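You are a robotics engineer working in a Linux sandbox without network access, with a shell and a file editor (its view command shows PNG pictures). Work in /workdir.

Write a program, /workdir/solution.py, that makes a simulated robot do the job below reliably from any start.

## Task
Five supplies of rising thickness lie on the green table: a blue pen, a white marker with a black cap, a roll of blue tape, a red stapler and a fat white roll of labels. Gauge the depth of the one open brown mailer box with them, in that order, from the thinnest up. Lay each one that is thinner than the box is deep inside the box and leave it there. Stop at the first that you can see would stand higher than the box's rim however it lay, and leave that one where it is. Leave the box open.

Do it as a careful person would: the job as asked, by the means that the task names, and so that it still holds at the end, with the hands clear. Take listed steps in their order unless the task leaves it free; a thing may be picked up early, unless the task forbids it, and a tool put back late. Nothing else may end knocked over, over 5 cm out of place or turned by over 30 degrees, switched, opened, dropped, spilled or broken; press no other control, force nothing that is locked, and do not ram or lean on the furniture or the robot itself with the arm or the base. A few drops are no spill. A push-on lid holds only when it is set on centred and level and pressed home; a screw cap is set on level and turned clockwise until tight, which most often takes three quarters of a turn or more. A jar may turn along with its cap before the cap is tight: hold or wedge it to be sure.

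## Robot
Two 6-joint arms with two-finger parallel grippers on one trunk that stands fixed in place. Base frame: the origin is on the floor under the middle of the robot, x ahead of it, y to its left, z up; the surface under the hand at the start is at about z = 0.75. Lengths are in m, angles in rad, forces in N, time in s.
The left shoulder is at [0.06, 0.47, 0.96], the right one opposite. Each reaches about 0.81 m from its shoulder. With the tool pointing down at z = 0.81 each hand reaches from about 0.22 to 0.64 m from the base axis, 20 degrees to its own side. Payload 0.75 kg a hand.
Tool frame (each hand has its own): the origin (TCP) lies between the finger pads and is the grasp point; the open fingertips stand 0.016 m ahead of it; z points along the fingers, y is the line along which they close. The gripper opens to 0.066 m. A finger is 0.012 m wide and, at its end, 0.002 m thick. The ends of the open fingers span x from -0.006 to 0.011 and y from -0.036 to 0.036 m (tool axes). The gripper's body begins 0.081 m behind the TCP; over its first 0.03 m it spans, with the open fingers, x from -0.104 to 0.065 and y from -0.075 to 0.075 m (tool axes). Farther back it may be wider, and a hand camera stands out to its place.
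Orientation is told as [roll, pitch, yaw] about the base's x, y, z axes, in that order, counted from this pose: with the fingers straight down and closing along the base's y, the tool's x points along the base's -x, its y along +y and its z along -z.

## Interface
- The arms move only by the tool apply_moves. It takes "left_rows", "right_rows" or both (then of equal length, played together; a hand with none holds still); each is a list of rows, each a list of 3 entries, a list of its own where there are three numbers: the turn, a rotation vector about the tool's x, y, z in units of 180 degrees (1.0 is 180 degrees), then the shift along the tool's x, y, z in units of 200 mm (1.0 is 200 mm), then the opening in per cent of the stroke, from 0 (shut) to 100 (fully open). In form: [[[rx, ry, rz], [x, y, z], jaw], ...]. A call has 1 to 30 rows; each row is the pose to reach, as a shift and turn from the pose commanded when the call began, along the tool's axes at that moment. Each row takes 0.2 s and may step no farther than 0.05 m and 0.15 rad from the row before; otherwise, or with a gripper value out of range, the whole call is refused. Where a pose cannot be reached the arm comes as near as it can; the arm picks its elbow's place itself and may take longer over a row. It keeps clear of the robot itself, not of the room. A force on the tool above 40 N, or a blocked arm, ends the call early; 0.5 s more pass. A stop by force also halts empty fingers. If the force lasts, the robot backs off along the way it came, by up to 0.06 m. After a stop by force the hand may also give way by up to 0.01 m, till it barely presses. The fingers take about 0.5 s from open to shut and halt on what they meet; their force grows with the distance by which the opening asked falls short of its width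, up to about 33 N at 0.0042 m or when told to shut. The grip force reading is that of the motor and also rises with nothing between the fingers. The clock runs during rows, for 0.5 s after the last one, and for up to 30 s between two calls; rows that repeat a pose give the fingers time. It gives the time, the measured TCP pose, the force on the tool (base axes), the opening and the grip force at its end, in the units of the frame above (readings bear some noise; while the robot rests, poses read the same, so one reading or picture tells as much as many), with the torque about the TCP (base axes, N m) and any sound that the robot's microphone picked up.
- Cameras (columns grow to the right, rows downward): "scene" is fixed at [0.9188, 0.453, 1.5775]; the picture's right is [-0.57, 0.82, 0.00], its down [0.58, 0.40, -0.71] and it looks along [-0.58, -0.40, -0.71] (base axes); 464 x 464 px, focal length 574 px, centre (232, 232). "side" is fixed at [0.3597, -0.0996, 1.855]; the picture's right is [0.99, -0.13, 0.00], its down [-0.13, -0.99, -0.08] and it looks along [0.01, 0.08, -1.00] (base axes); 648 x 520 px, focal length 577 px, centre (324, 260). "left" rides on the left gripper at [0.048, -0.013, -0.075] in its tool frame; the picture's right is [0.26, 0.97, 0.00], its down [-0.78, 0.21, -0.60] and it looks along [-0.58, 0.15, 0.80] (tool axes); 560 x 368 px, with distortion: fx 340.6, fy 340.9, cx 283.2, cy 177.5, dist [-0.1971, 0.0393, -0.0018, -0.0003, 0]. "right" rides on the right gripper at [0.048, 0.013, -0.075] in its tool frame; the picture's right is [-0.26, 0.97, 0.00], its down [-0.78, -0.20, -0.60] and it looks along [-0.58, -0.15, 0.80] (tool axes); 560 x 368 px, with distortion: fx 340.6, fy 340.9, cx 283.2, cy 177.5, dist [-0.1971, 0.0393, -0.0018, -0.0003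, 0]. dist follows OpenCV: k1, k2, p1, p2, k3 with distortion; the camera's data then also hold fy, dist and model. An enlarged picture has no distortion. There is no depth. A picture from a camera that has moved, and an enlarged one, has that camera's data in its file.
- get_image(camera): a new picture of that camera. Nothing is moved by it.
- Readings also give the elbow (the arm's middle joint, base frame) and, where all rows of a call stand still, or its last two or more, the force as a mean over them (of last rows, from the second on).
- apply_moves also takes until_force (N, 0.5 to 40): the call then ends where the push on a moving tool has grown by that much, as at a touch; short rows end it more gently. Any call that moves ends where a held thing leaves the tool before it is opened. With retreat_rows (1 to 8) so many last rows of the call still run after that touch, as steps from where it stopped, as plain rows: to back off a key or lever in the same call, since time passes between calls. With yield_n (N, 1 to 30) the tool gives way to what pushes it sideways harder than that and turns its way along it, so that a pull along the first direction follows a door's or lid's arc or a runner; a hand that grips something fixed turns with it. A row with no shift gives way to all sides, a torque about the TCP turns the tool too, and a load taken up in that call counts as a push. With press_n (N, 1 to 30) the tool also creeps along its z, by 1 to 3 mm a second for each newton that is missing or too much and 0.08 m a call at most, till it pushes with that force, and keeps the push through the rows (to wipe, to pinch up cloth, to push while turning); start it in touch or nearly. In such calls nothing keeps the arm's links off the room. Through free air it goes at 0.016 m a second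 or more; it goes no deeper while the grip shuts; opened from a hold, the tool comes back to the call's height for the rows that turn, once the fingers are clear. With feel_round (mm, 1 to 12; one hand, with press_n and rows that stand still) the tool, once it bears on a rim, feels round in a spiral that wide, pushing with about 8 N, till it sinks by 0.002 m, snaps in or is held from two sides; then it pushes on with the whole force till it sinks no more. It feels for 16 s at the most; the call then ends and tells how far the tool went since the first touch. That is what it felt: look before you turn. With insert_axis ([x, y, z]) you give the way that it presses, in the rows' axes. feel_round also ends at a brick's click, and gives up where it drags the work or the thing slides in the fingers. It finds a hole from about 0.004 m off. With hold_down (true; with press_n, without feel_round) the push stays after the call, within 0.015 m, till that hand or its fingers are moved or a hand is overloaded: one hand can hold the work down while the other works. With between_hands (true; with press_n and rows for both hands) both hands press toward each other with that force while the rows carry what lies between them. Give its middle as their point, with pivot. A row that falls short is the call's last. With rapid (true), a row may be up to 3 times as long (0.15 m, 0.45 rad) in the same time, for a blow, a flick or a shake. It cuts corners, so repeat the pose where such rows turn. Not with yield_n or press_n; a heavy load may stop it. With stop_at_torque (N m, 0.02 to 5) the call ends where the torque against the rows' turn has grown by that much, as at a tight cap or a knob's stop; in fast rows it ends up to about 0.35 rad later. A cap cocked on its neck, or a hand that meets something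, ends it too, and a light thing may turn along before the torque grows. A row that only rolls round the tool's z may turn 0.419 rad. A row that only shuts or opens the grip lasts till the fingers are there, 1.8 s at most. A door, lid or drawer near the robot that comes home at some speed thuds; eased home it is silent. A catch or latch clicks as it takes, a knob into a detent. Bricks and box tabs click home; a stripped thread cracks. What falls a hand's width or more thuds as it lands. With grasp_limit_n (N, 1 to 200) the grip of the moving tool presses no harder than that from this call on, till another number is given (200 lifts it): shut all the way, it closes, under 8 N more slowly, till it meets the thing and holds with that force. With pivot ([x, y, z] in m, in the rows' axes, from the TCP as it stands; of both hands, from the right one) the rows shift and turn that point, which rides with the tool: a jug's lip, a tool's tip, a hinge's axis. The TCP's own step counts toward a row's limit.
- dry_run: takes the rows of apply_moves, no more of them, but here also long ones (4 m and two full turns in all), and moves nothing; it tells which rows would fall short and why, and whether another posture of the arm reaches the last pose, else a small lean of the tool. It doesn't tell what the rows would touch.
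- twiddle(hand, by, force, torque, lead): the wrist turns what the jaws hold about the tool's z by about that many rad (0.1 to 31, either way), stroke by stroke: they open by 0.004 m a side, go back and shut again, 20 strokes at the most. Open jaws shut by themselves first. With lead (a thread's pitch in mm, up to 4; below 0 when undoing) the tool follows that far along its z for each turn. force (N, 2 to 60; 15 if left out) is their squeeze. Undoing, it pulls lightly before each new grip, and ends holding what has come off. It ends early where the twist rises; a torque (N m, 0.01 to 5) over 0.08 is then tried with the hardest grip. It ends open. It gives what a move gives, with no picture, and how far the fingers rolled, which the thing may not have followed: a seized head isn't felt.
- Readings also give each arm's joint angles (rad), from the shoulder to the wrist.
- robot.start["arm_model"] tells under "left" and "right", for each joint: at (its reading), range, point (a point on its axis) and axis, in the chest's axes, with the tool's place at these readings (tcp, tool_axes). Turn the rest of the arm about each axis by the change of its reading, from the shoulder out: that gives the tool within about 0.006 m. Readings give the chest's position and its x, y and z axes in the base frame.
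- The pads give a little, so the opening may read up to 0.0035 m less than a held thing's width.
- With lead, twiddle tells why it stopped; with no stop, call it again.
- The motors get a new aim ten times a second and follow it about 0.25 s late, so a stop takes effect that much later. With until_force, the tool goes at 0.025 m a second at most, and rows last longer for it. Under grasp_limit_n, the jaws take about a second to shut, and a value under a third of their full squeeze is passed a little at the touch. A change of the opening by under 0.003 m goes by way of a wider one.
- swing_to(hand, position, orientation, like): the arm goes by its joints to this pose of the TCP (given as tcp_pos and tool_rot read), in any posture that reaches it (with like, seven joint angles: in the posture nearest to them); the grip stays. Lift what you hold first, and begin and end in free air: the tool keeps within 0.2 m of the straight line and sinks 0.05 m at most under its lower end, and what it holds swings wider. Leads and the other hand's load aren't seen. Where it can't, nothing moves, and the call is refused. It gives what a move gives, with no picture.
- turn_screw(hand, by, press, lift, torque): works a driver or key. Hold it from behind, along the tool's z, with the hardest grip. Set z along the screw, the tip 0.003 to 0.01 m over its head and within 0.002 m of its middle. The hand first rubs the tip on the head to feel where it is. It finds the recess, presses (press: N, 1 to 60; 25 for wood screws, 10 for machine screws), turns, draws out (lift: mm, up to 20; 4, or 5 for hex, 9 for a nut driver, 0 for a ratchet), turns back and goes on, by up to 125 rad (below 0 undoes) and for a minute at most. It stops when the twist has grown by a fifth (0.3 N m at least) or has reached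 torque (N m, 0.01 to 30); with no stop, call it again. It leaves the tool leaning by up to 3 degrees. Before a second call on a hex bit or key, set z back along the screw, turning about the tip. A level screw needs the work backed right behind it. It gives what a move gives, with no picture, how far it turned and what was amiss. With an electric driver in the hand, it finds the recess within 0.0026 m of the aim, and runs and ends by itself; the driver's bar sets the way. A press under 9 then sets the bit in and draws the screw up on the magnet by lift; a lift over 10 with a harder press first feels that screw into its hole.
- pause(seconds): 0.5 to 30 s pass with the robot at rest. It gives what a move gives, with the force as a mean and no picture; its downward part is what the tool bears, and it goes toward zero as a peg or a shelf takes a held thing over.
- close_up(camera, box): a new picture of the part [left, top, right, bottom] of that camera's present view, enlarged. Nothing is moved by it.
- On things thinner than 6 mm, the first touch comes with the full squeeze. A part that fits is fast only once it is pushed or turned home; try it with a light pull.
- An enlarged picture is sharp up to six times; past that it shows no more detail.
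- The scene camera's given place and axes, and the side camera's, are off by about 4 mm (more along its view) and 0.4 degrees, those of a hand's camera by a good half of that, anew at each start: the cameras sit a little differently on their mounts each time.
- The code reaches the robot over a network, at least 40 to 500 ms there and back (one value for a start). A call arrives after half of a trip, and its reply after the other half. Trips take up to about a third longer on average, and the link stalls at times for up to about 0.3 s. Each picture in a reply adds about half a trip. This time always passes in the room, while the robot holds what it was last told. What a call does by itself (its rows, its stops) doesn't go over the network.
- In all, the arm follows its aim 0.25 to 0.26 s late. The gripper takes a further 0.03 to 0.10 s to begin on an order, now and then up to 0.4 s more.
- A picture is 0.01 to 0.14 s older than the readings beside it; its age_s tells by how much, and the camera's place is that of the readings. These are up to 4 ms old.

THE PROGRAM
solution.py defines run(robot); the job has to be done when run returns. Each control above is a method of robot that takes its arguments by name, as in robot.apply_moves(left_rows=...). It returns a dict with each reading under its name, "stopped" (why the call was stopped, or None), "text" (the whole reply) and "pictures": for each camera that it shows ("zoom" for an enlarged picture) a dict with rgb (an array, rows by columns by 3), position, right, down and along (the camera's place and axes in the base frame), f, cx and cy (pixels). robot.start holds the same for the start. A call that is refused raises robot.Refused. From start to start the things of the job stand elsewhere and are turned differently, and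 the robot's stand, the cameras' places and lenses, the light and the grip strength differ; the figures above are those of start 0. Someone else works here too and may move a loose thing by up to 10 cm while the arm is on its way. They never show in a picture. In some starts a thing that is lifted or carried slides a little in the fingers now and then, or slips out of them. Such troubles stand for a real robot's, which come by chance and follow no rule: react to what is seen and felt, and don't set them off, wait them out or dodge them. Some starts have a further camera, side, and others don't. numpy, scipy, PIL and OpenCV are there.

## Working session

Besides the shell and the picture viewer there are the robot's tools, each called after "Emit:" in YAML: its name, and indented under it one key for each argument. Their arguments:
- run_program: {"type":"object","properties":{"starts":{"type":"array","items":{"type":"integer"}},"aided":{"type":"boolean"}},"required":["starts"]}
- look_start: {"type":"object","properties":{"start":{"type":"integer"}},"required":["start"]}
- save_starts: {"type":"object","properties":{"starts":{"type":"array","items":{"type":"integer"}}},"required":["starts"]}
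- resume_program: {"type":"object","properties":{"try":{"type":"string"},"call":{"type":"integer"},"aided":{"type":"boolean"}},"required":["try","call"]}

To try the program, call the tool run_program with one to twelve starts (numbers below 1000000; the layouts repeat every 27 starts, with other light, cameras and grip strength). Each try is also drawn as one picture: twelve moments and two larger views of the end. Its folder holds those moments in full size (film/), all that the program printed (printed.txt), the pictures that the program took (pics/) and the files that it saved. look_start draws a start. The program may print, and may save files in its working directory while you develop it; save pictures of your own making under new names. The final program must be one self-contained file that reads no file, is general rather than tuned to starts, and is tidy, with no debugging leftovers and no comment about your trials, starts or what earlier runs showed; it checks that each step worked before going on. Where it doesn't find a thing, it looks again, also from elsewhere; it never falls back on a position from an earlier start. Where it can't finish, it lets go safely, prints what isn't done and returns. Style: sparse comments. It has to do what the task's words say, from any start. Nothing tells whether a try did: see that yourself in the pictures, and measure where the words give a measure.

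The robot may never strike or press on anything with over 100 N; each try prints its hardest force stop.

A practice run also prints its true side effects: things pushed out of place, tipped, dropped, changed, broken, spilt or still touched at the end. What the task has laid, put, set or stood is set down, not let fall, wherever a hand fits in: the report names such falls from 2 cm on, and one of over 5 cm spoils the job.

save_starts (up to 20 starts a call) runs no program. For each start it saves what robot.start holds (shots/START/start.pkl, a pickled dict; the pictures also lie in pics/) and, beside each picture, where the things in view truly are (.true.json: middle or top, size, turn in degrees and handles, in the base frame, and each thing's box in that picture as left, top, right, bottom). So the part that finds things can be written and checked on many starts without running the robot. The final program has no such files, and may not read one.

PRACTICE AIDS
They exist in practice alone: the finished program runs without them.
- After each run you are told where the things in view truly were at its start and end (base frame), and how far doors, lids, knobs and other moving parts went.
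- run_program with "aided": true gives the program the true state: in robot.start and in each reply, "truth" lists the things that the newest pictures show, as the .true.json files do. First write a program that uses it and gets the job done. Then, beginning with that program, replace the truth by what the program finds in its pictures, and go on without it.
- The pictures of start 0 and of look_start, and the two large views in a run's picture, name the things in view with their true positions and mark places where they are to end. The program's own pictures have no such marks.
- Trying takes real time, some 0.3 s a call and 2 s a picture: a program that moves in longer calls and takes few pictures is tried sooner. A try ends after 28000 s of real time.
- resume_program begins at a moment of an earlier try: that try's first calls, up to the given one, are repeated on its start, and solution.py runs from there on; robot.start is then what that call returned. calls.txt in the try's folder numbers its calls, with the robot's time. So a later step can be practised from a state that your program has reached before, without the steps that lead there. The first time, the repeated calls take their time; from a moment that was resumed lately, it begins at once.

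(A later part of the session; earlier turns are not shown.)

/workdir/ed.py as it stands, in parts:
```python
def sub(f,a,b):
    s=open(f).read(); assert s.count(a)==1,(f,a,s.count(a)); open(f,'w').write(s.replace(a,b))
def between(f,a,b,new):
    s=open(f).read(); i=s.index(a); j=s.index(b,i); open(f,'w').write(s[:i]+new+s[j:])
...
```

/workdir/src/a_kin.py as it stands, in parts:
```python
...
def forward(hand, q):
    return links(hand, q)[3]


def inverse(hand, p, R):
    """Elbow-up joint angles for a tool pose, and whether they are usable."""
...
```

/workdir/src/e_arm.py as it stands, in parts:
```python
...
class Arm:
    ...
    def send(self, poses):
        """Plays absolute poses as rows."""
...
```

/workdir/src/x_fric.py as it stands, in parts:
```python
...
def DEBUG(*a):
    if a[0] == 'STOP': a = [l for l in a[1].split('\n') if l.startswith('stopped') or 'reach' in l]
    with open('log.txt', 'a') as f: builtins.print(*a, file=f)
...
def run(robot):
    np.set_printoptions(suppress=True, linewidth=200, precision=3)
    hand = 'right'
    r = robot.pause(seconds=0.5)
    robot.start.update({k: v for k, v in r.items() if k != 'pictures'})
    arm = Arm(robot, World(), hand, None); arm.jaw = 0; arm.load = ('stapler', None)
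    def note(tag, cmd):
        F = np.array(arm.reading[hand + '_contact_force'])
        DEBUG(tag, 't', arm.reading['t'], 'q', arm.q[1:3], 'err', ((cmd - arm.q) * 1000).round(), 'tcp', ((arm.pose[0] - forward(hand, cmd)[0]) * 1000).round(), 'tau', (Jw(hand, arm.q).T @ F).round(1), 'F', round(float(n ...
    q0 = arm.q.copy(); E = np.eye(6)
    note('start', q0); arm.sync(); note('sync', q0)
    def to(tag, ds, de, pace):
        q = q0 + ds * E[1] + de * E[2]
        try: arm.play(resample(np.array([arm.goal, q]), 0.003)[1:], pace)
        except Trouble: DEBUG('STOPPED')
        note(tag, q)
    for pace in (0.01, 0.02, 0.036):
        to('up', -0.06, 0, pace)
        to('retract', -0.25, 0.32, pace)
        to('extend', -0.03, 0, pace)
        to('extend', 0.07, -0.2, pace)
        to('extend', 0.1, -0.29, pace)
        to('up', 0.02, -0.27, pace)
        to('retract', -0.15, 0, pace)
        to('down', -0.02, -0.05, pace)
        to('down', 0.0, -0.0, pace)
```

```bash
cd /workdir && cat runs/020_start3/log.txt | cut -c1-190
```

```text
start t 629.1 q [1.002 0.721] err [0. 0. 0. 0. 0. 0.] tcp [ 0. -0. -0.] tau [ 0.6 -2.7  0.7] F 26.2 [0. 0.]
sync t 630.0 q [1.002 0.719] err [ 0.  0.  2.  5. -3. -2.] tcp [ 0. -0.  0.] tau [1.3 1.6 1.6] F 10.6 [0. 0.]
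stopped in row 6 (right hand): the force on the tool passed its limit at 40 N (the readings are from after the stop); the commanded pose is now the measured one
STOPPED
up t 633.0 q [1.    0.698] err [  0. -58.  23.  24. -24. -12.] tcp [ -1.   0. -37.] tau [-0.4  3.   0.7] F 11.4 [0. 0.]
stopped in row 11 (right hand): the force on the tool passed its limit at 40 N (the readings are from after the stop); the commanded pose is now the measured one
STOPPED
retract t 636.7 q [0.998 0.726] err [   0. -246.  315.   28.  -28.   -9.] tcp [ 39.  20. -40.] tau [0.3 1.6 2.6] F 23.2 [0. 0.]
extend t 638.2 q [0.997 0.709] err [  0. -25.  12.  12. -10.  -2.] tcp [  0.  -0. -14.] tau [-0.5  9.3  3.9] F 18.2 [-1. -1.]
extend t 648.9 q [1.079 0.527] err [ 0. -7. -6.  7.  0.  3.] tcp [-0. -0. -9.] tau [-1. -1. -1.] F 9.8 [1. 1.]
extend t 653.5 q [1.107 0.433] err [ 0. -5. -2.  8. -5.  0.] tcp [-0. -0. -5.] tau [ 1.2 -1.8 -0.8] F 5.1 [1. 1.]
stopped in row 4 (right hand): the force on the tool passed its limit at 40 N (the readings are from after the stop); the commanded pose is now the measured one
STOPPED
up t 655.9 q [1.105 0.459] err [  0. -83.  -8.   5.  -5.   8.] tcp [  2.   1. -68.] tau [1.  1.2 1.2] F 14.7 [0. 0.]
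stopped in row 5 (right hand): the force on the tool passed its limit at 40 N (the readings are from after the stop); the commanded pose is now the measured one
STOPPED
retract t 658.5 q [1.105 0.463] err [   0. -253.  258.   -7.  -10.   26.] tcp [ 26.  14. -69.] tau [0.6 2.3 1.4] F 7.7 [0. 0.]
stopped in row 12 (right hand): the force on the tool passed its limit at 40 N (the readings are from after the stop); the commanded pose is now the measured one
STOPPED
down t 662.4 q [1.105 0.51 ] err [   0. -123.  161.    0.  -10.   24.] tcp [ 13.   8. -18.] tau [0.6 2.  1.7] F 15.7 [0. 0.]
stopped in row 5 (right hand): the force on the tool passed its limit at 40 N (the readings are from after the stop); the commanded pose is now the measured one
STOPPED
down t 664.9 q [1.105 0.513] err [   0. -103.  208.    3.  -17.   26.] tcp [18. 10. 17.] tau [1.3 0.7 1.3] F 21.3 [0. 0.]
stopped in row 10 (right hand): the force on the tool passed its limit at 40 N (the readings are from after the stop); the commanded pose is now the measured one
STOPPED
up t 668.6 q [1.103 0.539] err [   0. -161.  182.    5.  -14.   26.] tcp [ 16.   9. -38.] tau [0.1 2.1 0.6] F 10.0 [0. 0.]
stopped in row 10 (right hand): the force on the tool passed its limit at 40 N (the readings are from after the stop); the commanded pose is now the measured one
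STOPPED
retract t 672.2 q [1.103 0.545] err [   2. -351.  496.   19.  -22.   10.] tcp [ 59.  28. -34.] tau [0.4 2.  1.4] F 7.8 [0. 0.]
stopped in row 3 (right hand): the force on the tool passed its limit at 40 N (the readings are from after the stop); the commanded pose is now the measured one
STOPPED
extend t 674.4 q [1.101 0.548] err [   2. -129.  173.   14.  -24.   19.] tcp [ 14.   7. -21.] tau [0.9 0.8 1.5] F 20.4 [0. 0.]
extend t 676.0 q [1.1  0.49] err [  2. -28.  31.  12. -12. -19.] tcp [ 2.  0. -9.] tau [-2.1 10.7  3.6] F 41.8 [-1. -1.]
stopped in row 4 (right hand): the force on the tool passed its limit at 40 N (the readings are from after the stop); the commanded pose is now the measured one
STOPPED
extend t 678.4 q [1.1   0.485] err [  0.   2. -54.  -9.  -7.  12.] tcp [ -5.  -1. -23.] tau [0.  3.6 0.9] F 20.2 [0. 0.]
stopped in row 4 (right hand): the force on the tool passed its limit at 40 N (the readings are from after the stop); the commanded pose is now the measured one
STOPPED
up t 680.8 q [1.098 0.452] err [  0. -76.  -1.  21. -22. -11.] tcp [  1.   1. -62.] tau [1.6 0.2 0.9] F 22.1 [0. 0.]
stopped in row 5 (right hand): the force on the tool passed its limit at 40 N (the readings are from after the stop); the commanded pose is now the measured one
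STOPPED
retract t 683.3 q [1.096 0.454] err [   0. -244.  267.   24.  -24.   -9.] tcp [ 25.  13. -63.] tau [1.3 0.9 1.3] F 20.8 [0. 0.]
stopped in row 4 (right hand): the force on the tool passed its limit at 40 N (the readings are from after the stop); the commanded pose is now the measured one
STOPPED
down t 685.6 q [1.096 0.469] err [   0. -114.  202.   22.  -21.   -2.] tcp [15.  8.  3.] tau [0.9 2.  1.5] F 13.5 [0. 0.]
stopped in row 24 (right hand): the force on the tool passed its limit at 40 N (the readings are from after the stop); the commanded pose is now the measured one
STOPPED
down t 691.9 q [1.094 0.524] err [  0. -92. 197.  38. -38. -25.] tcp [15.  9. 15.] tau [0.7 0.6 1.5] F 24.2 [0. 0.]
stopped in row 4 (right hand): the force on the tool passed its limit at 40 N (the readings are from after the stop); the commanded pose is now the measured one
STOPPED
up t 694.2 q [1.094 0.513] err [   0. -152.  208.   47.  -47.  -23.] tcp [ 15.   8. -27.] tau [ 0.9 -0.5  1. ] F 25.7 [0. 0.]
stopped in row 4 (right hand): the force on the tool passed its limit at 40 N (the readings are from after the stop); the commanded pose is now the measured one
STOPPED
retract t 696.5 q [1.094 0.518] err [   0. -342.  523.   40.  -45.   -9.] tcp [ 58.  29. -20.] tau [0.5 2.5 1.6] F 8.1 [0. 0.]
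stopped in row 9 (right hand): the force on the tool passed its limit at 40 N (the readings are from after the stop); the commanded pose is now the measured one
STOPPED
extend t 699.7 q [1.094 0.579] err [   0. -122.  142.   19.  -38.   14.] tcp [  8.   7. -32.] tau [1.4 1.8 2.2] F 22.6 [0. 0.]
extend t 701.1 q [1.093 0.527] err [  0. -21.  -6.  -6.  -5.   3.] tcp [ -1.   0. -20.] tau [-0.3 10.1  4.5] F 20.3 [-1. -1.]
extend t 703.8 q [1.091 0.469] err [ -2.  11. -38. -11.  11.   5.] tcp [-2. -0. -8.] tau [ 0.1 -2.  -0.9] F 4.7 [1. 1.]
stopped in row 5 (right hand): the force on the tool passed its limit at 40 N (the readings are from after the stop); the commanded pose is now the measured one
STOPPED
up t 706.4 q [1.089 0.417] err [  0. -67.  34.  15. -15. -19.] tcp [  3.   3. -38.] tau [ 1.7 -0.9  0.3] F 22.5 [0. 0.]
stopped in row 10 (right hand): the force on the tool passed its limit at 40 N (the readings are from after the stop); the commanded pose is now the measured one
STOPPED
retract t 709.9 q [1.089 0.428] err [   0. -237.  293.   31.  -29.  -28.] tcp [ 26.  14. -45.] tau [2.  0.6 1. ] F 21.7 [0. 0.]
stopped in row 14 (right hand): the force on the tool passed its limit at 40 N (the readings are from after the stop); the commanded pose is now the measured one
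STOPPED
down t 714.3 q [1.098 0.499] err [  -2. -116.  172.   26.  -26.  -16.] tcp [ 12.   8. -12.] tau [0.6 0.4 1.3] F 23.6 [0. 0.]
stopped in row 11 (right hand): the force on the tool passed its limit at 40 N (the readings are from after the stop); the commanded pose is now the measured one
STOPPED
down t 718.0 q [1.096 0.538] err [ -4. -94. 183.  24. -19.  -7.] tcp [15. 10. 10.] tau [0.1 2.8 1.2] F 5.9 [0. 0.]
```

```bash
cd /workdir && cat > e3.py <<'EOF'
from ed import *
f='/workdir/src/x_fric.py'
between(f, "    def to(tag", "XXXX" if 0 else "        to('down', 0.0, -0.0, pace)", '')
sub(f, "        to('down', 0.0, -0.0, pace)", '''    def aim(tag, ds, de, rows, show=True):
        q = q0 + ds * E[1] + de * E[2]
        a = inverse(hand, *arm.aim)[0]
        try: arm.send([forward(hand, x) for x in np.linspace(a, q, rows + 1)[1:]])
        except Trouble: DEBUG('STOPPED'); note(tag, q); return False
        note(tag, q); return True
    for k in (0.8, 0.5, 0.3):
        DEBUG('---- k', k)
        for d in (0.06, 0.08, 0.1, 0.12, 0.14, 0.16, 0.2):
            if not aim('up', -d, 0.05 - k * d, 2): break
        for d in (0.12, 0.08, 0.06, 0.04, 0.02, 0.0):
            if not aim('down', -d, 0.05 - k * d, 3): break
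    for k in (0.8, 0.5, 0.3):
        for rows in (12, 5):
            DEBUG('---- k', k, rows)
            aim('up', -0.2, 0.05 - k * 0.2, rows); aim('down', 0, 0.05, rows)
''')
EOF
python e3.py; cat src/a_kin.py src/b_world.py src/e_arm.py src/x_fric.py > solution.py; python -c "import solution"; tail -25 src/x_fric.py
```

```text
    r = robot.pause(seconds=0.5)
    robot.start.update({k: v for k, v in r.items() if k != 'pictures'})
    arm = Arm(robot, World(), hand, None); arm.jaw = 0; arm.load = ('stapler', None)
    def note(tag, cmd):
        F = np.array(arm.reading[hand + '_contact_force'])
        DEBUG(tag, 't', arm.reading['t'], 'q', arm.q[1:3], 'err', ((cmd - arm.q) * 1000).round(), 'tcp', ((arm.pose[0] - forward(hand, cmd)[0]) * 1000).round(), 'tau', (Jw(hand, arm.q).T @ F).round(1), 'F', round(float(norm(F)), 1), arm.way[1:3])
    q0 = arm.q.copy(); E = np.eye(6)
    note('start', q0); arm.sync(); note('sync', q0)
    def aim(tag, ds, de, rows, show=True):
        q = q0 + ds * E[1] + de * E[2]
        a = inverse(hand, *arm.aim)[0]
        try: arm.send([forward(hand, x) for x in np.linspace(a, q, rows + 1)[1:]])
        except Trouble: DEBUG('STOPPED'); note(tag, q); return False
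        note(tag, q); return True
    for k in (0.8, 0.5, 0.3):
        DEBUG('---- k', k)
        for d in (0.06, 0.08, 0.1, 0.12, 0.14, 0.16, 0.2):
            if not aim('up', -d, 0.05 - k * d, 2): break
        for d in (0.12, 0.08, 0.06, 0.04, 0.02, 0.0):
            if not aim('down', -d, 0.05 - k * d, 3): break
    for k in (0.8, 0.5, 0.3):
        for rows in (12, 5):
            DEBUG('---- k', k, rows)
            aim('up', -0.2, 0.05 - k * 0.2, rows); aim('down', 0, 0.05, rows)
```

Emit:
resume_program:
  try: "017_start3"
  call: 311

```text
start 3: the program ran to its end; ended at 694 s after 46 calls; force stops 11, the hardest at 40 N; side effects: stapler arm is still touched; stapler does not stay where it was left; picture: runs/021_start3/film.png
truly, at the start (base frame, m): pen middle [0.329, 0.115, 0.755], turned -45.0 degrees; mailer box top [0.67, -0.006, 0.753], turned 89.0 degrees; marker pen middle [0.408, -0.096, 0.759], turned 179.0 degrees; masking tape middle [0.37, 0.3, 0.762], turned 114.0 degrees; stapler middle [0.304, -0.224, 0.766], turned -15.0 degrees; mailer box lid middle [0.463, -0.001, 0.97], turned to 112.2 degrees (shut 0.0, open 112.0); front flap middle [0.395, 0.0, 1.148], turned to 90.0 degrees (shut 0.0, open 90.0); dust flap middle [0.491, -0.169, 0.981], turned to 0.0 degrees (shut 0.0, open 60.0); stapler arm middle [0.305, -0.224, 0.791], turned to -0.0 degrees (shut 0.0, open 9.0); dust flap middle [0.498, 0.165, 0.981], turned to 0.0 degrees (shut 0.0, open 60.0); label roll middle [0.37, -0.369, 0.803], turned -90.0 degrees; mailer box middle [0.669, -0.006, 0.792], turned 89.0 degrees
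truly, at the end (base frame, m): pen middle [0.642, 0.106, 0.758], turned 6.0 degrees; mailer box top [0.67, -0.006, 0.753], turned 89.0 degrees; marker pen middle [0.635, 0.07, 0.761], turned -165.0 degrees; masking tape middle [0.682, 0.08, 0.776], turned -177.0 degrees; stapler middle [0.703, -0.055, 0.842], turned 49.0 degrees; stapler arm middle [0.708, -0.05, 0.866], turned to -0.0 degrees (shut 0.0, open 9.0); mailer box middle [0.669, -0.006, 0.792], turned 89.0 degrees; dust flap middle [0.49, -0.169, 0.981], turned to -0.0 degrees (shut 0.0, open 60.0); mailer box lid middle [0.461, -0.001, 0.97], turned to 112.7 degrees (shut 0.0, open 112.0); dust flap middle [0.497, 0.165, 0.981], turned to 0.5 degrees (shut 0.0, open 60.0); front flap middle [0.923, 0.116, 0.793], turned to 0.0 degrees (shut 0.0, open 90.0); bagged black top middle [0.657, -0.384, 0.764], turned -92.0 degrees; bagged grey top middle [0.629, -0.391, 0.783], turned -91.0 degrees; bagged light blue top middle [0.639, -0.42, 0.798], turned -96.0 degrees; ribbon middle [1.011, -0.125, 0.751]; bagged orange sweatshirt middle [0.886, -0.38, 0.775], turned -93.0 degrees
truly, parts that move: mailer box lid turns from 0 (shut) to 112 (open) degrees: 112.2 at the start, 112.2 to 112.7 on the way, 112.7 at the end; front flap turns from 0 (shut) to 90 (open) degrees: 90 at the start, 0 to 90 on the way, 0 at the end; dust flap turns from 0 (shut) to 60 (open) degrees: 0 at the start, 0 to 0 on the way, 0 at the end; stapler arm turns from 0 (shut) to 9 (open) degrees: -0 at the start, -0 to -0 on the way, -0 at the end; dust flap turns from 0 (shut) to 60 (open) degrees: 0 at the start, 0 to 0 on the way, 0 at the end; dust flap turns from 0 (shut) to 60 (open) degrees: -0 at the start, -0 to -0 on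 the way, -0 at the end; dust flap turns from 0 (shut) to 60 (open) degrees: 0.5 at the start, 0.5 to 0.5 on the way, 0.5 at the end; front flap turns from 0 (shut) to 90 (open) degrees: 0 at the start, 0 to 0 on the way, 0 at the end
```

```bash
cd /workdir && cat runs/021_start3/log.txt | cut -c1-150
```

```text
start t 629.1 q [1.002 0.721] err [0. 0. 0. 0. 0. 0.] tcp [ 0. -0. -0.] tau [ 0.6 -2.7  0.7] F 26.2 [0. 0.]
sync t 630.0 q [1.002 0.719] err [ 0.  0.  2.  5. -3. -2.] tcp [ 0. -0.  0.] tau [1.3 1.6 1.6] F 10.6 [0. 0.]
---- k 0.8
up t 631.1 q [1.002 0.719] err [  0. -60.   4.  10. -10.  -7.] tcp [ -1.  -0. -44.] tau [-0.2  4.7  1. ] F 19.0 [0. 0.]
up t 632.2 q [1.002 0.719] err [  0. -80. -12.  -2. -10.   8.] tcp [ -3.  -0. -65.] tau [-1.   8.6  2.4] F 27.6 [0. 0.]
stopped in row 2 (right hand): the force on the tool passed its limit at 40 N (the readings are from after the stop); the commanded pose is now the me
STOPPED
up t 634.6 q [1.    0.709] err [  0. -98. -18.   7.  -8.   3.] tcp [ -1.  -1. -83.] tau [1.2 1.5 2. ] F 16.7 [0. 0.]
down t 636.0 q [0.998 0.674] err [   2. -116.    1.   24.  -10.  -23.] tcp [  3.  -0. -90.] tau [-0.3 13.   5.2] F 27.9 [0. 0.]
stopped in row 3 (right hand): the force on the tool passed its limit at 40 N (the readings are from after the stop); the commanded pose is now the me
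STOPPED
down t 638.0 q [0.998 0.689] err [  0. -76.  18.  24. -14. -19.] tcp [  1.   0. -52.] tau [0.7 2.2 2.8] F 22.8 [0. 0.]
---- k 0.5
up t 639.3 q [0.998 0.745] err [  0. -56.  -4.   7.  -3.   0.] tcp [ -2.  -1. -45.] tau [-1.   5.4  0.8] F 24.5 [0. 0.]
stopped in row 2 (right hand): the force on the tool passed its limit at 40 N (the readings are from after the stop); the commanded pose is now the me
STOPPED
up t 641.6 q [0.998 0.754] err [  0. -76. -23.   8.  -7.   5.] tcp [ -4.  -2. -67.] tau [0.2 2.2 1.9] F 10.7 [0. 0.]
down t 642.9 q [0.997 0.719] err [   2. -115.   -8.    5.  -10.   -2.] tcp [ -0.  -0. -90.] tau [-0.2 12.8  4.9] F 28.5 [0. 0.]
stopped in row 2 (right hand): the force on the tool passed its limit at 40 N (the readings are from after the stop); the commanded pose is now the me
STOPPED
down t 645.0 q [0.997 0.717] err [  0. -75.  14.  12. -14.  -4.] tcp [ -0.  -0. -51.] tau [0.2 2.7 1. ] F 6.1 [0. 0.]
---- k 0.3
up t 646.3 q [0.997 0.764] err [  0. -55. -11.  -9.  -5.  15.] tcp [ -4.  -1. -45.] tau [-0.9  5.1  0.8] F 22.2 [0. 0.]
up t 647.4 q [0.995 0.763] err [  0. -73. -16.   3.  -5.   1.] tcp [ -4.  -2. -61.] tau [0.8 7.1 3.7] F 12.4 [0. 0.]
up t 648.5 q [0.977 0.752] err [  2. -75. -11.   5. -10.   0.] tcp [ -2.  -1. -62.] tau [-1.2  8.2  1.3] F 35.8 [0. 0.]
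up t 650.0 q [0.977 0.752] err [  2. -95. -17.  -2. -15.  12.] tcp [ -3.  -0. -80.] tau [-0.2  3.4  0.4] F 16.1 [0. 0.]
up t 651.2 q [0.977 0.747] err [   2. -115.  -18.   17.  -15.  -12.] tcp [ -2.  -1. -96.] tau [0.5 5.9 3.5] F 12.2 [0. 0.]
stopped in row 2 (right hand): the force on the tool passed its limit at 40 N (the readings are from after the stop); the commanded pose is now the me
STOPPED
up t 653.5 q [0.976 0.744] err [   2. -134.  -21.    1.  -19.   15.] tcp [  -1.    1. -110.] tau [0.2 2.1 1.8] F 9.8 [0. 0.]
down t 654.9 q [0.972 0.733] err [  2. -90.   2.  24. -14. -23.] tcp [  0.  -1. -70.] tau [-0.   9.2  4.3] F 16.1 [0. 0.]
down t 656.1 q [0.972 0.756] err [  0. -50.  -9.   3.  -3.   3.] tcp [ -2.  -1. -41.] tau [-1.5  5.3  0.2] F 30.8 [0. 0.]
down t 657.4 q [0.972 0.766] err [  0. -30. -13. -11.  -3.  21.] tcp [ -3.  -0. -28.] tau [-1.3  1.5 -0.9] F 19.7 [0. 0.]
down t 658.7 q [0.974 0.771] err [  0. -12. -12.  -7.   0.  19.] tcp [ -2.  -1. -15.] tau [ 0.3 -1.7  0.1] F 11.4 [0. 0.]
down t 660.0 q [0.997 0.777] err [  0. -15. -12.  -4.  -7.   7.] tcp [ -3.  -1. -17.] tau [ 0.4 -1.9  1. ] F 23.0 [0. 0.]
down t 661.3 q [1.014 0.78 ] err [  0. -12.  -9.  -2.  -1.  12.] tcp [ -2.  -1. -12.] tau [ 0.  -1.2 -0.5] F 2.8 [0. 0.]
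---- k 0.8 12
stopped in row 8 (right hand): the force on the tool passed its limit at 40 N (the readings are from after the stop); the commanded pose is now the me
STOPPED
up t 664.5 q [1.014 0.723] err [   0. -212. -112.   10.   -7.    0.] tcp [   3.    2. -211.] tau [0.5 1.7 2.6] F 22.7 [0. 0.]
down t 667.6 q [1.019 0.764] err [ -2. -17.   7.  12.  -7.  -5.] tcp [ -1.   0. -12.] tau [-0.3 -1.7 -1.2] F 4.9 [0. 0.]
---- k 0.8 5
stopped in row 5 (right hand): the force on the tool passed its limit at 40 N (the readings are from after the stop); the commanded pose is now the me
STOPPED
up t 670.2 q [1.016 0.674] err [  -2. -214.  -63.   19.  -14.   -9.] tcp [   8.    5. -193.] tau [0.5 1.4 2.1] F 20.1 [0. 0.]
down t 671.9 q [1.018 0.789] err [ -2. -16. -18.  -2.   0.  10.] tcp [ -4.  -0. -20.] tau [-0.6 -0.2 -1.2] F 12.7 [0. 0.]
---- k 0.5 12
stopped in row 9 (right hand): the force on the tool passed its limit at 40 N (the readings are from after the stop); the commanded pose is now the me
STOPPED
up t 675.3 q [1.014 0.717] err [   0. -212.  -46.   14.  -15.   -4.] tcp [   3.    3. -182.] tau [0.7 1.8 2.6] F 22.0 [0. 0.]
down t 678.4 q [1.016 0.782] err [ -2. -14. -11.   1.  -1.   1.] tcp [ -3.  -1. -15.] tau [-1.  -1.  -0.8] F 4.2 [0. 0.]
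---- k 0.5 5
stopped in row 5 (right hand): the force on the tool passed its limit at 40 N (the readings are from after the stop); the commanded pose is now the me
STOPPED
up t 681.1 q [1.014 0.726] err [  -2. -212.  -55.   15.  -12.   -7.] tcp [   2.    3. -185.] tau [1.2 1.3 2.5] F 23.7 [0. 0.]
down t 682.8 q [1.016 0.777] err [  0. -14.  -6.   3. -10.   3.] tcp [ -3.  -1. -14.] tau [ 0.  -0.9 -1.3] F 10.4 [0. 0.]
---- k 0.3 12
stopped in row 9 (right hand): the force on the tool passed its limit at 40 N (the readings are from after the stop); the commanded pose is now the me
STOPPED
up t 686.1 q [1.014 0.759] err [   0. -212.  -48.    3.   -7.   10.] tcp [  -1.    1. -180.] tau [0.8 1.4 2.1] F 16.9 [0. 0.]
down t 689.2 q [1.016 0.778] err [  0. -14.  -7.   5.  -1.   0.] tcp [ -2.  -1. -13.] tau [-0.9 -1.  -0.7] F 3.4 [0. 0.]
---- k 0.3 5
stopped in row 5 (right hand): the force on the tool passed its limit at 40 N (the readings are from after the stop); the commanded pose is now the me
STOPPED
up t 691.7 q [1.014 0.749] err [   0. -212.  -38.   12.  -12.   -2.] tcp [   1.    1. -177.] tau [0.8 1.4 2.5] F 22.8 [0. 0.]
down t 693.4 q [1.016 0.782] err [  0. -14. -11.  -6.  -8.  15.] tcp [ -4.  -0. -15.] tau [ 0.5 -1.1 -1.4] F 10.0 [0. 0.]
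```

```bash
cd /workdir && cat lib.py | head -50; cat t_job.py | head -70
```

```text
from dev import *
import time
exec(''.join(open(f'/workdir/src/{n}.py').read() for n in ('a_kin','b_world','c_plan','d_see','e_arm','f_job')))
VERBOSE=[True]
def DEBUG(*a):
    if VERBOSE[0]: print(*a,flush=True)
def CHECK(*a): return ''
np.set_printoptions(precision=3,suppress=True,linewidth=200)
NAMES={'pen':'pen','marker':'marker pen','tape':'masking tape','stapler':'stapler','labels':'label roll'}
def views(s):
    d=start(s); return {c:View(c,p,d,white_balance(p['rgb'])) for c,p in d['pictures'].items()}
def truebox(s):
    T=truth(s);t=T['mailer box_top']; return Box(*t['top'][:2],math.radians(t['yaw']),math.radians(T.get('mailer box lid',{'now':112.2})['now']))
def drawfit(name,v,x,size=330,label='',cls=True):
    P,out=contour(name,v.eye,poses_of(x[None])); uv=v.project(P[0]); c=(uv.min(0)+uv.max(0))/2; h=max(np.ptp(uv,axis=0).max()*.7,25); k=size/2/h
    M=np.array([[k,0,size/2-k*c[0]],[0,k,size/2-k*c[1]]]); w=lambda im:cv2.warpAffine(im,M,(size,size),flags=cv2.INTER_LINEAR)
    pal=np.array([(255,60,0),(0,0,255),(255,255,255),(200,0,200),(0,110,0),(0,90,130)],float)
    a=w((v.rgb[:,:,::-1]*(.6+.4*v.clear[...,None])).astype(np.uint8)); b=w(np.einsum('khw,kc->hwc',v.colour[:6],pal).clip(0,255).astype(np.uint8))
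    for im in(a,b):
        for p in uv: cv2.circle(im,tuple(((p-c)*k+size/2).round().astype(int).tolist()),2,(0,255,255),-1)
    cv2.putText(a,label,(4,14),0,.5,(255,255,0),1)
    return [a,b] if cls else [a]
_truth=truth; _pool={}
def truth(s):
    if not _pool:
        for k in starts(): _pool.setdefault(k%27,{}).update(_truth(k))
    return {**_pool[s%27],**_truth(s)}
def drawbox(v,x,k=2,c=(255,0,0),im=None):
    if im is None: im=cv2.resize(v.rgb[:,:,::-1],None,fx=k,fy=k,interpolation=cv2.INTER_CUBIC)
    x=np.r_[x,0][:5]; P=box_points(x[None],BODY_EDGES[:,0],LID_EDGES[:,0])[0]; P=P[~Box(*x[:4]).hides(P,v.eye)]
    for p in v.project(P): cv2.circle(im,tuple(((p+.5)*k).round().astype(int).tolist()),2,c,-1)
    return im
def runpic(run,n):
    F=sorted(glob.glob(f'{run}/r*.pkl'))[1:]; P=[f for f in sorted(glob.glob(f'{run}/pics/*.png')) if '/000_' not in f]
    k=[int(os.path.basename(f)[1:4]) for f in F].index(n); assert F[k].split('_')[-1][:-4]==P[k].split('_')[-1][:-4]
    return F[k],P[k]
def runview(run,n):
    f,g=runpic(run,n); d=pickle.load(open(f,'rb')); c=f.split('_')[-1][:-4]
    p=dict(d['pictures'][c]); p['rgb']=cv2.imread(g)[:,:,::-1].copy()
    return View(c,p,d,white_balance(cv2.imread(f'{run}/pics/000_{c}.png')[:,:,::-1])),d
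from lib import *
class Fake:
    Refused=KeyError
    def __init__(s,d): s.start=d
    def get_image(s,camera): return s.start
for s in map(int,sys.argv[1:]):
    j=Job(Fake(start(s))); t=time.time()
    j.find_box([j.view(c,j.robot.start) for c in j.gains]); print(time.time()-t)
    V=[j.view(c) for c in j.fixed]; j.find_box(V); print(time.time()-t)
    print(j.spot(V,ORDER)); print(time.time()-t); map_table(j.world,V); print(time.time()-t)
    T=truth(s)
    for n in ORDER:
        if n not in j.world.things and NAMES[n] in T: j.world.things[n]=flat_pose(*T[NAMES[n]]['centre'][:2],math.radians(T[NAMES[n]]['yaw']))
    X,site=j.planner.plan(list(ORDER[:4])); print(time.time()-t)
    X=X.copy();X[RELAY]=0; j.planner.into_box('pen',list(ORDER[:4]),X); j.planner.onto_table('pen',held=X); print(time.time()-t)
    print(j.planner.lookout(np.array([.3,-.4,TABLE]))); print(time.time()-t)
    for a in j.arms.values():
        side=SIDE[a.hand]; q=inverse(a.hand,np.array([0.05, 0.2 * side, 0.97]), turn(2, -side * math.pi / 2) @ DOWN)[0]
        sp=a.space(); P=route(sp,a.q,q,j.rng); print(sp.clearances(resample(P,.003)).min(0),time.time()-t)
    cv2.imwrite('v/map.png',cv2.resize(np.dstack([j.world.clutter<0,j.world.bare>0,j.world.clutter<0]).astype(np.uint8)[::-1,::-1]*200,None,fx=3,fy=3))
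```

```bash
cd /workdir && ls && wc -l src/* && cat mk.sh && cat ed.py
```

```text
a_things.py
an1.py
an2.py
brief.sh
cal1.pkl
cal1.py
cal2.py
dev.py
e1.py
e2.py
e3.py
ed.py
feas.py
feas2.py
lib.py
m1.py
m2.py
m3.py
m4.py
mk.sh
mont.py
ov.py
ov2.py
ov3.py
ov4.py
ov5.py
pics
runs
shots
show.sh
solution.py
solution_014.py
solution_017.py
src
src_014
src_017
src_old
start0
t_box.py
t_dry.py
t_err.py
t_fol.py
t_force.py
t_fric.py
t_gap.py
t_hard.py
t_hover.py
t_job.py
t_line.py
t_plan.py
t_route.py
t_swing.py
t_things.py
tab.py
tab2.py
v
v_box.py
v_false.py
v_fol.py
v_hard.py
v_pics.py
v_pole.py
v_things.py
  135 src/a_kin.py
  317 src/b_world.py
  254 src/c_plan.py
  425 src/d_see.py
  210 src/e_arm.py
  267 src/f_job.py
   54 src/x_debug.py
   31 src/x_dry.py
   52 src/x_exp3.py
   36 src/x_fric.py
   73 src/x_job.py
   20 src/x_short.py
   17 src/x_truth.py
 1891 total
cat src/a_kin.py src/b_world.py src/c_plan.py src/d_see.py src/e_arm.py src/f_job.py > all.tmp
if [ "$1" = final ]; then grep -v -E '^\s*DEBUG\(' all.tmp > solution.py; else cat all.tmp src/x_debug.py > solution.py; fi
rm all.tmp; python -c "import solution"
def sub(f,a,b):
    s=open(f).read(); assert s.count(a)==1,(f,a,s.count(a)); open(f,'w').write(s.replace(a,b))
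def between(f,a,b,new):
    s=open(f).read(); i=s.index(a); j=s.index(b,i); open(f,'w').write(s[:i]+new+s[j:])
K,W,P,S,A,J,X=['/workdir/src/'+n+'.py' for n in ('a_kin','b_world','c_plan','d_see','e_arm','f_job','x_debug')]
```

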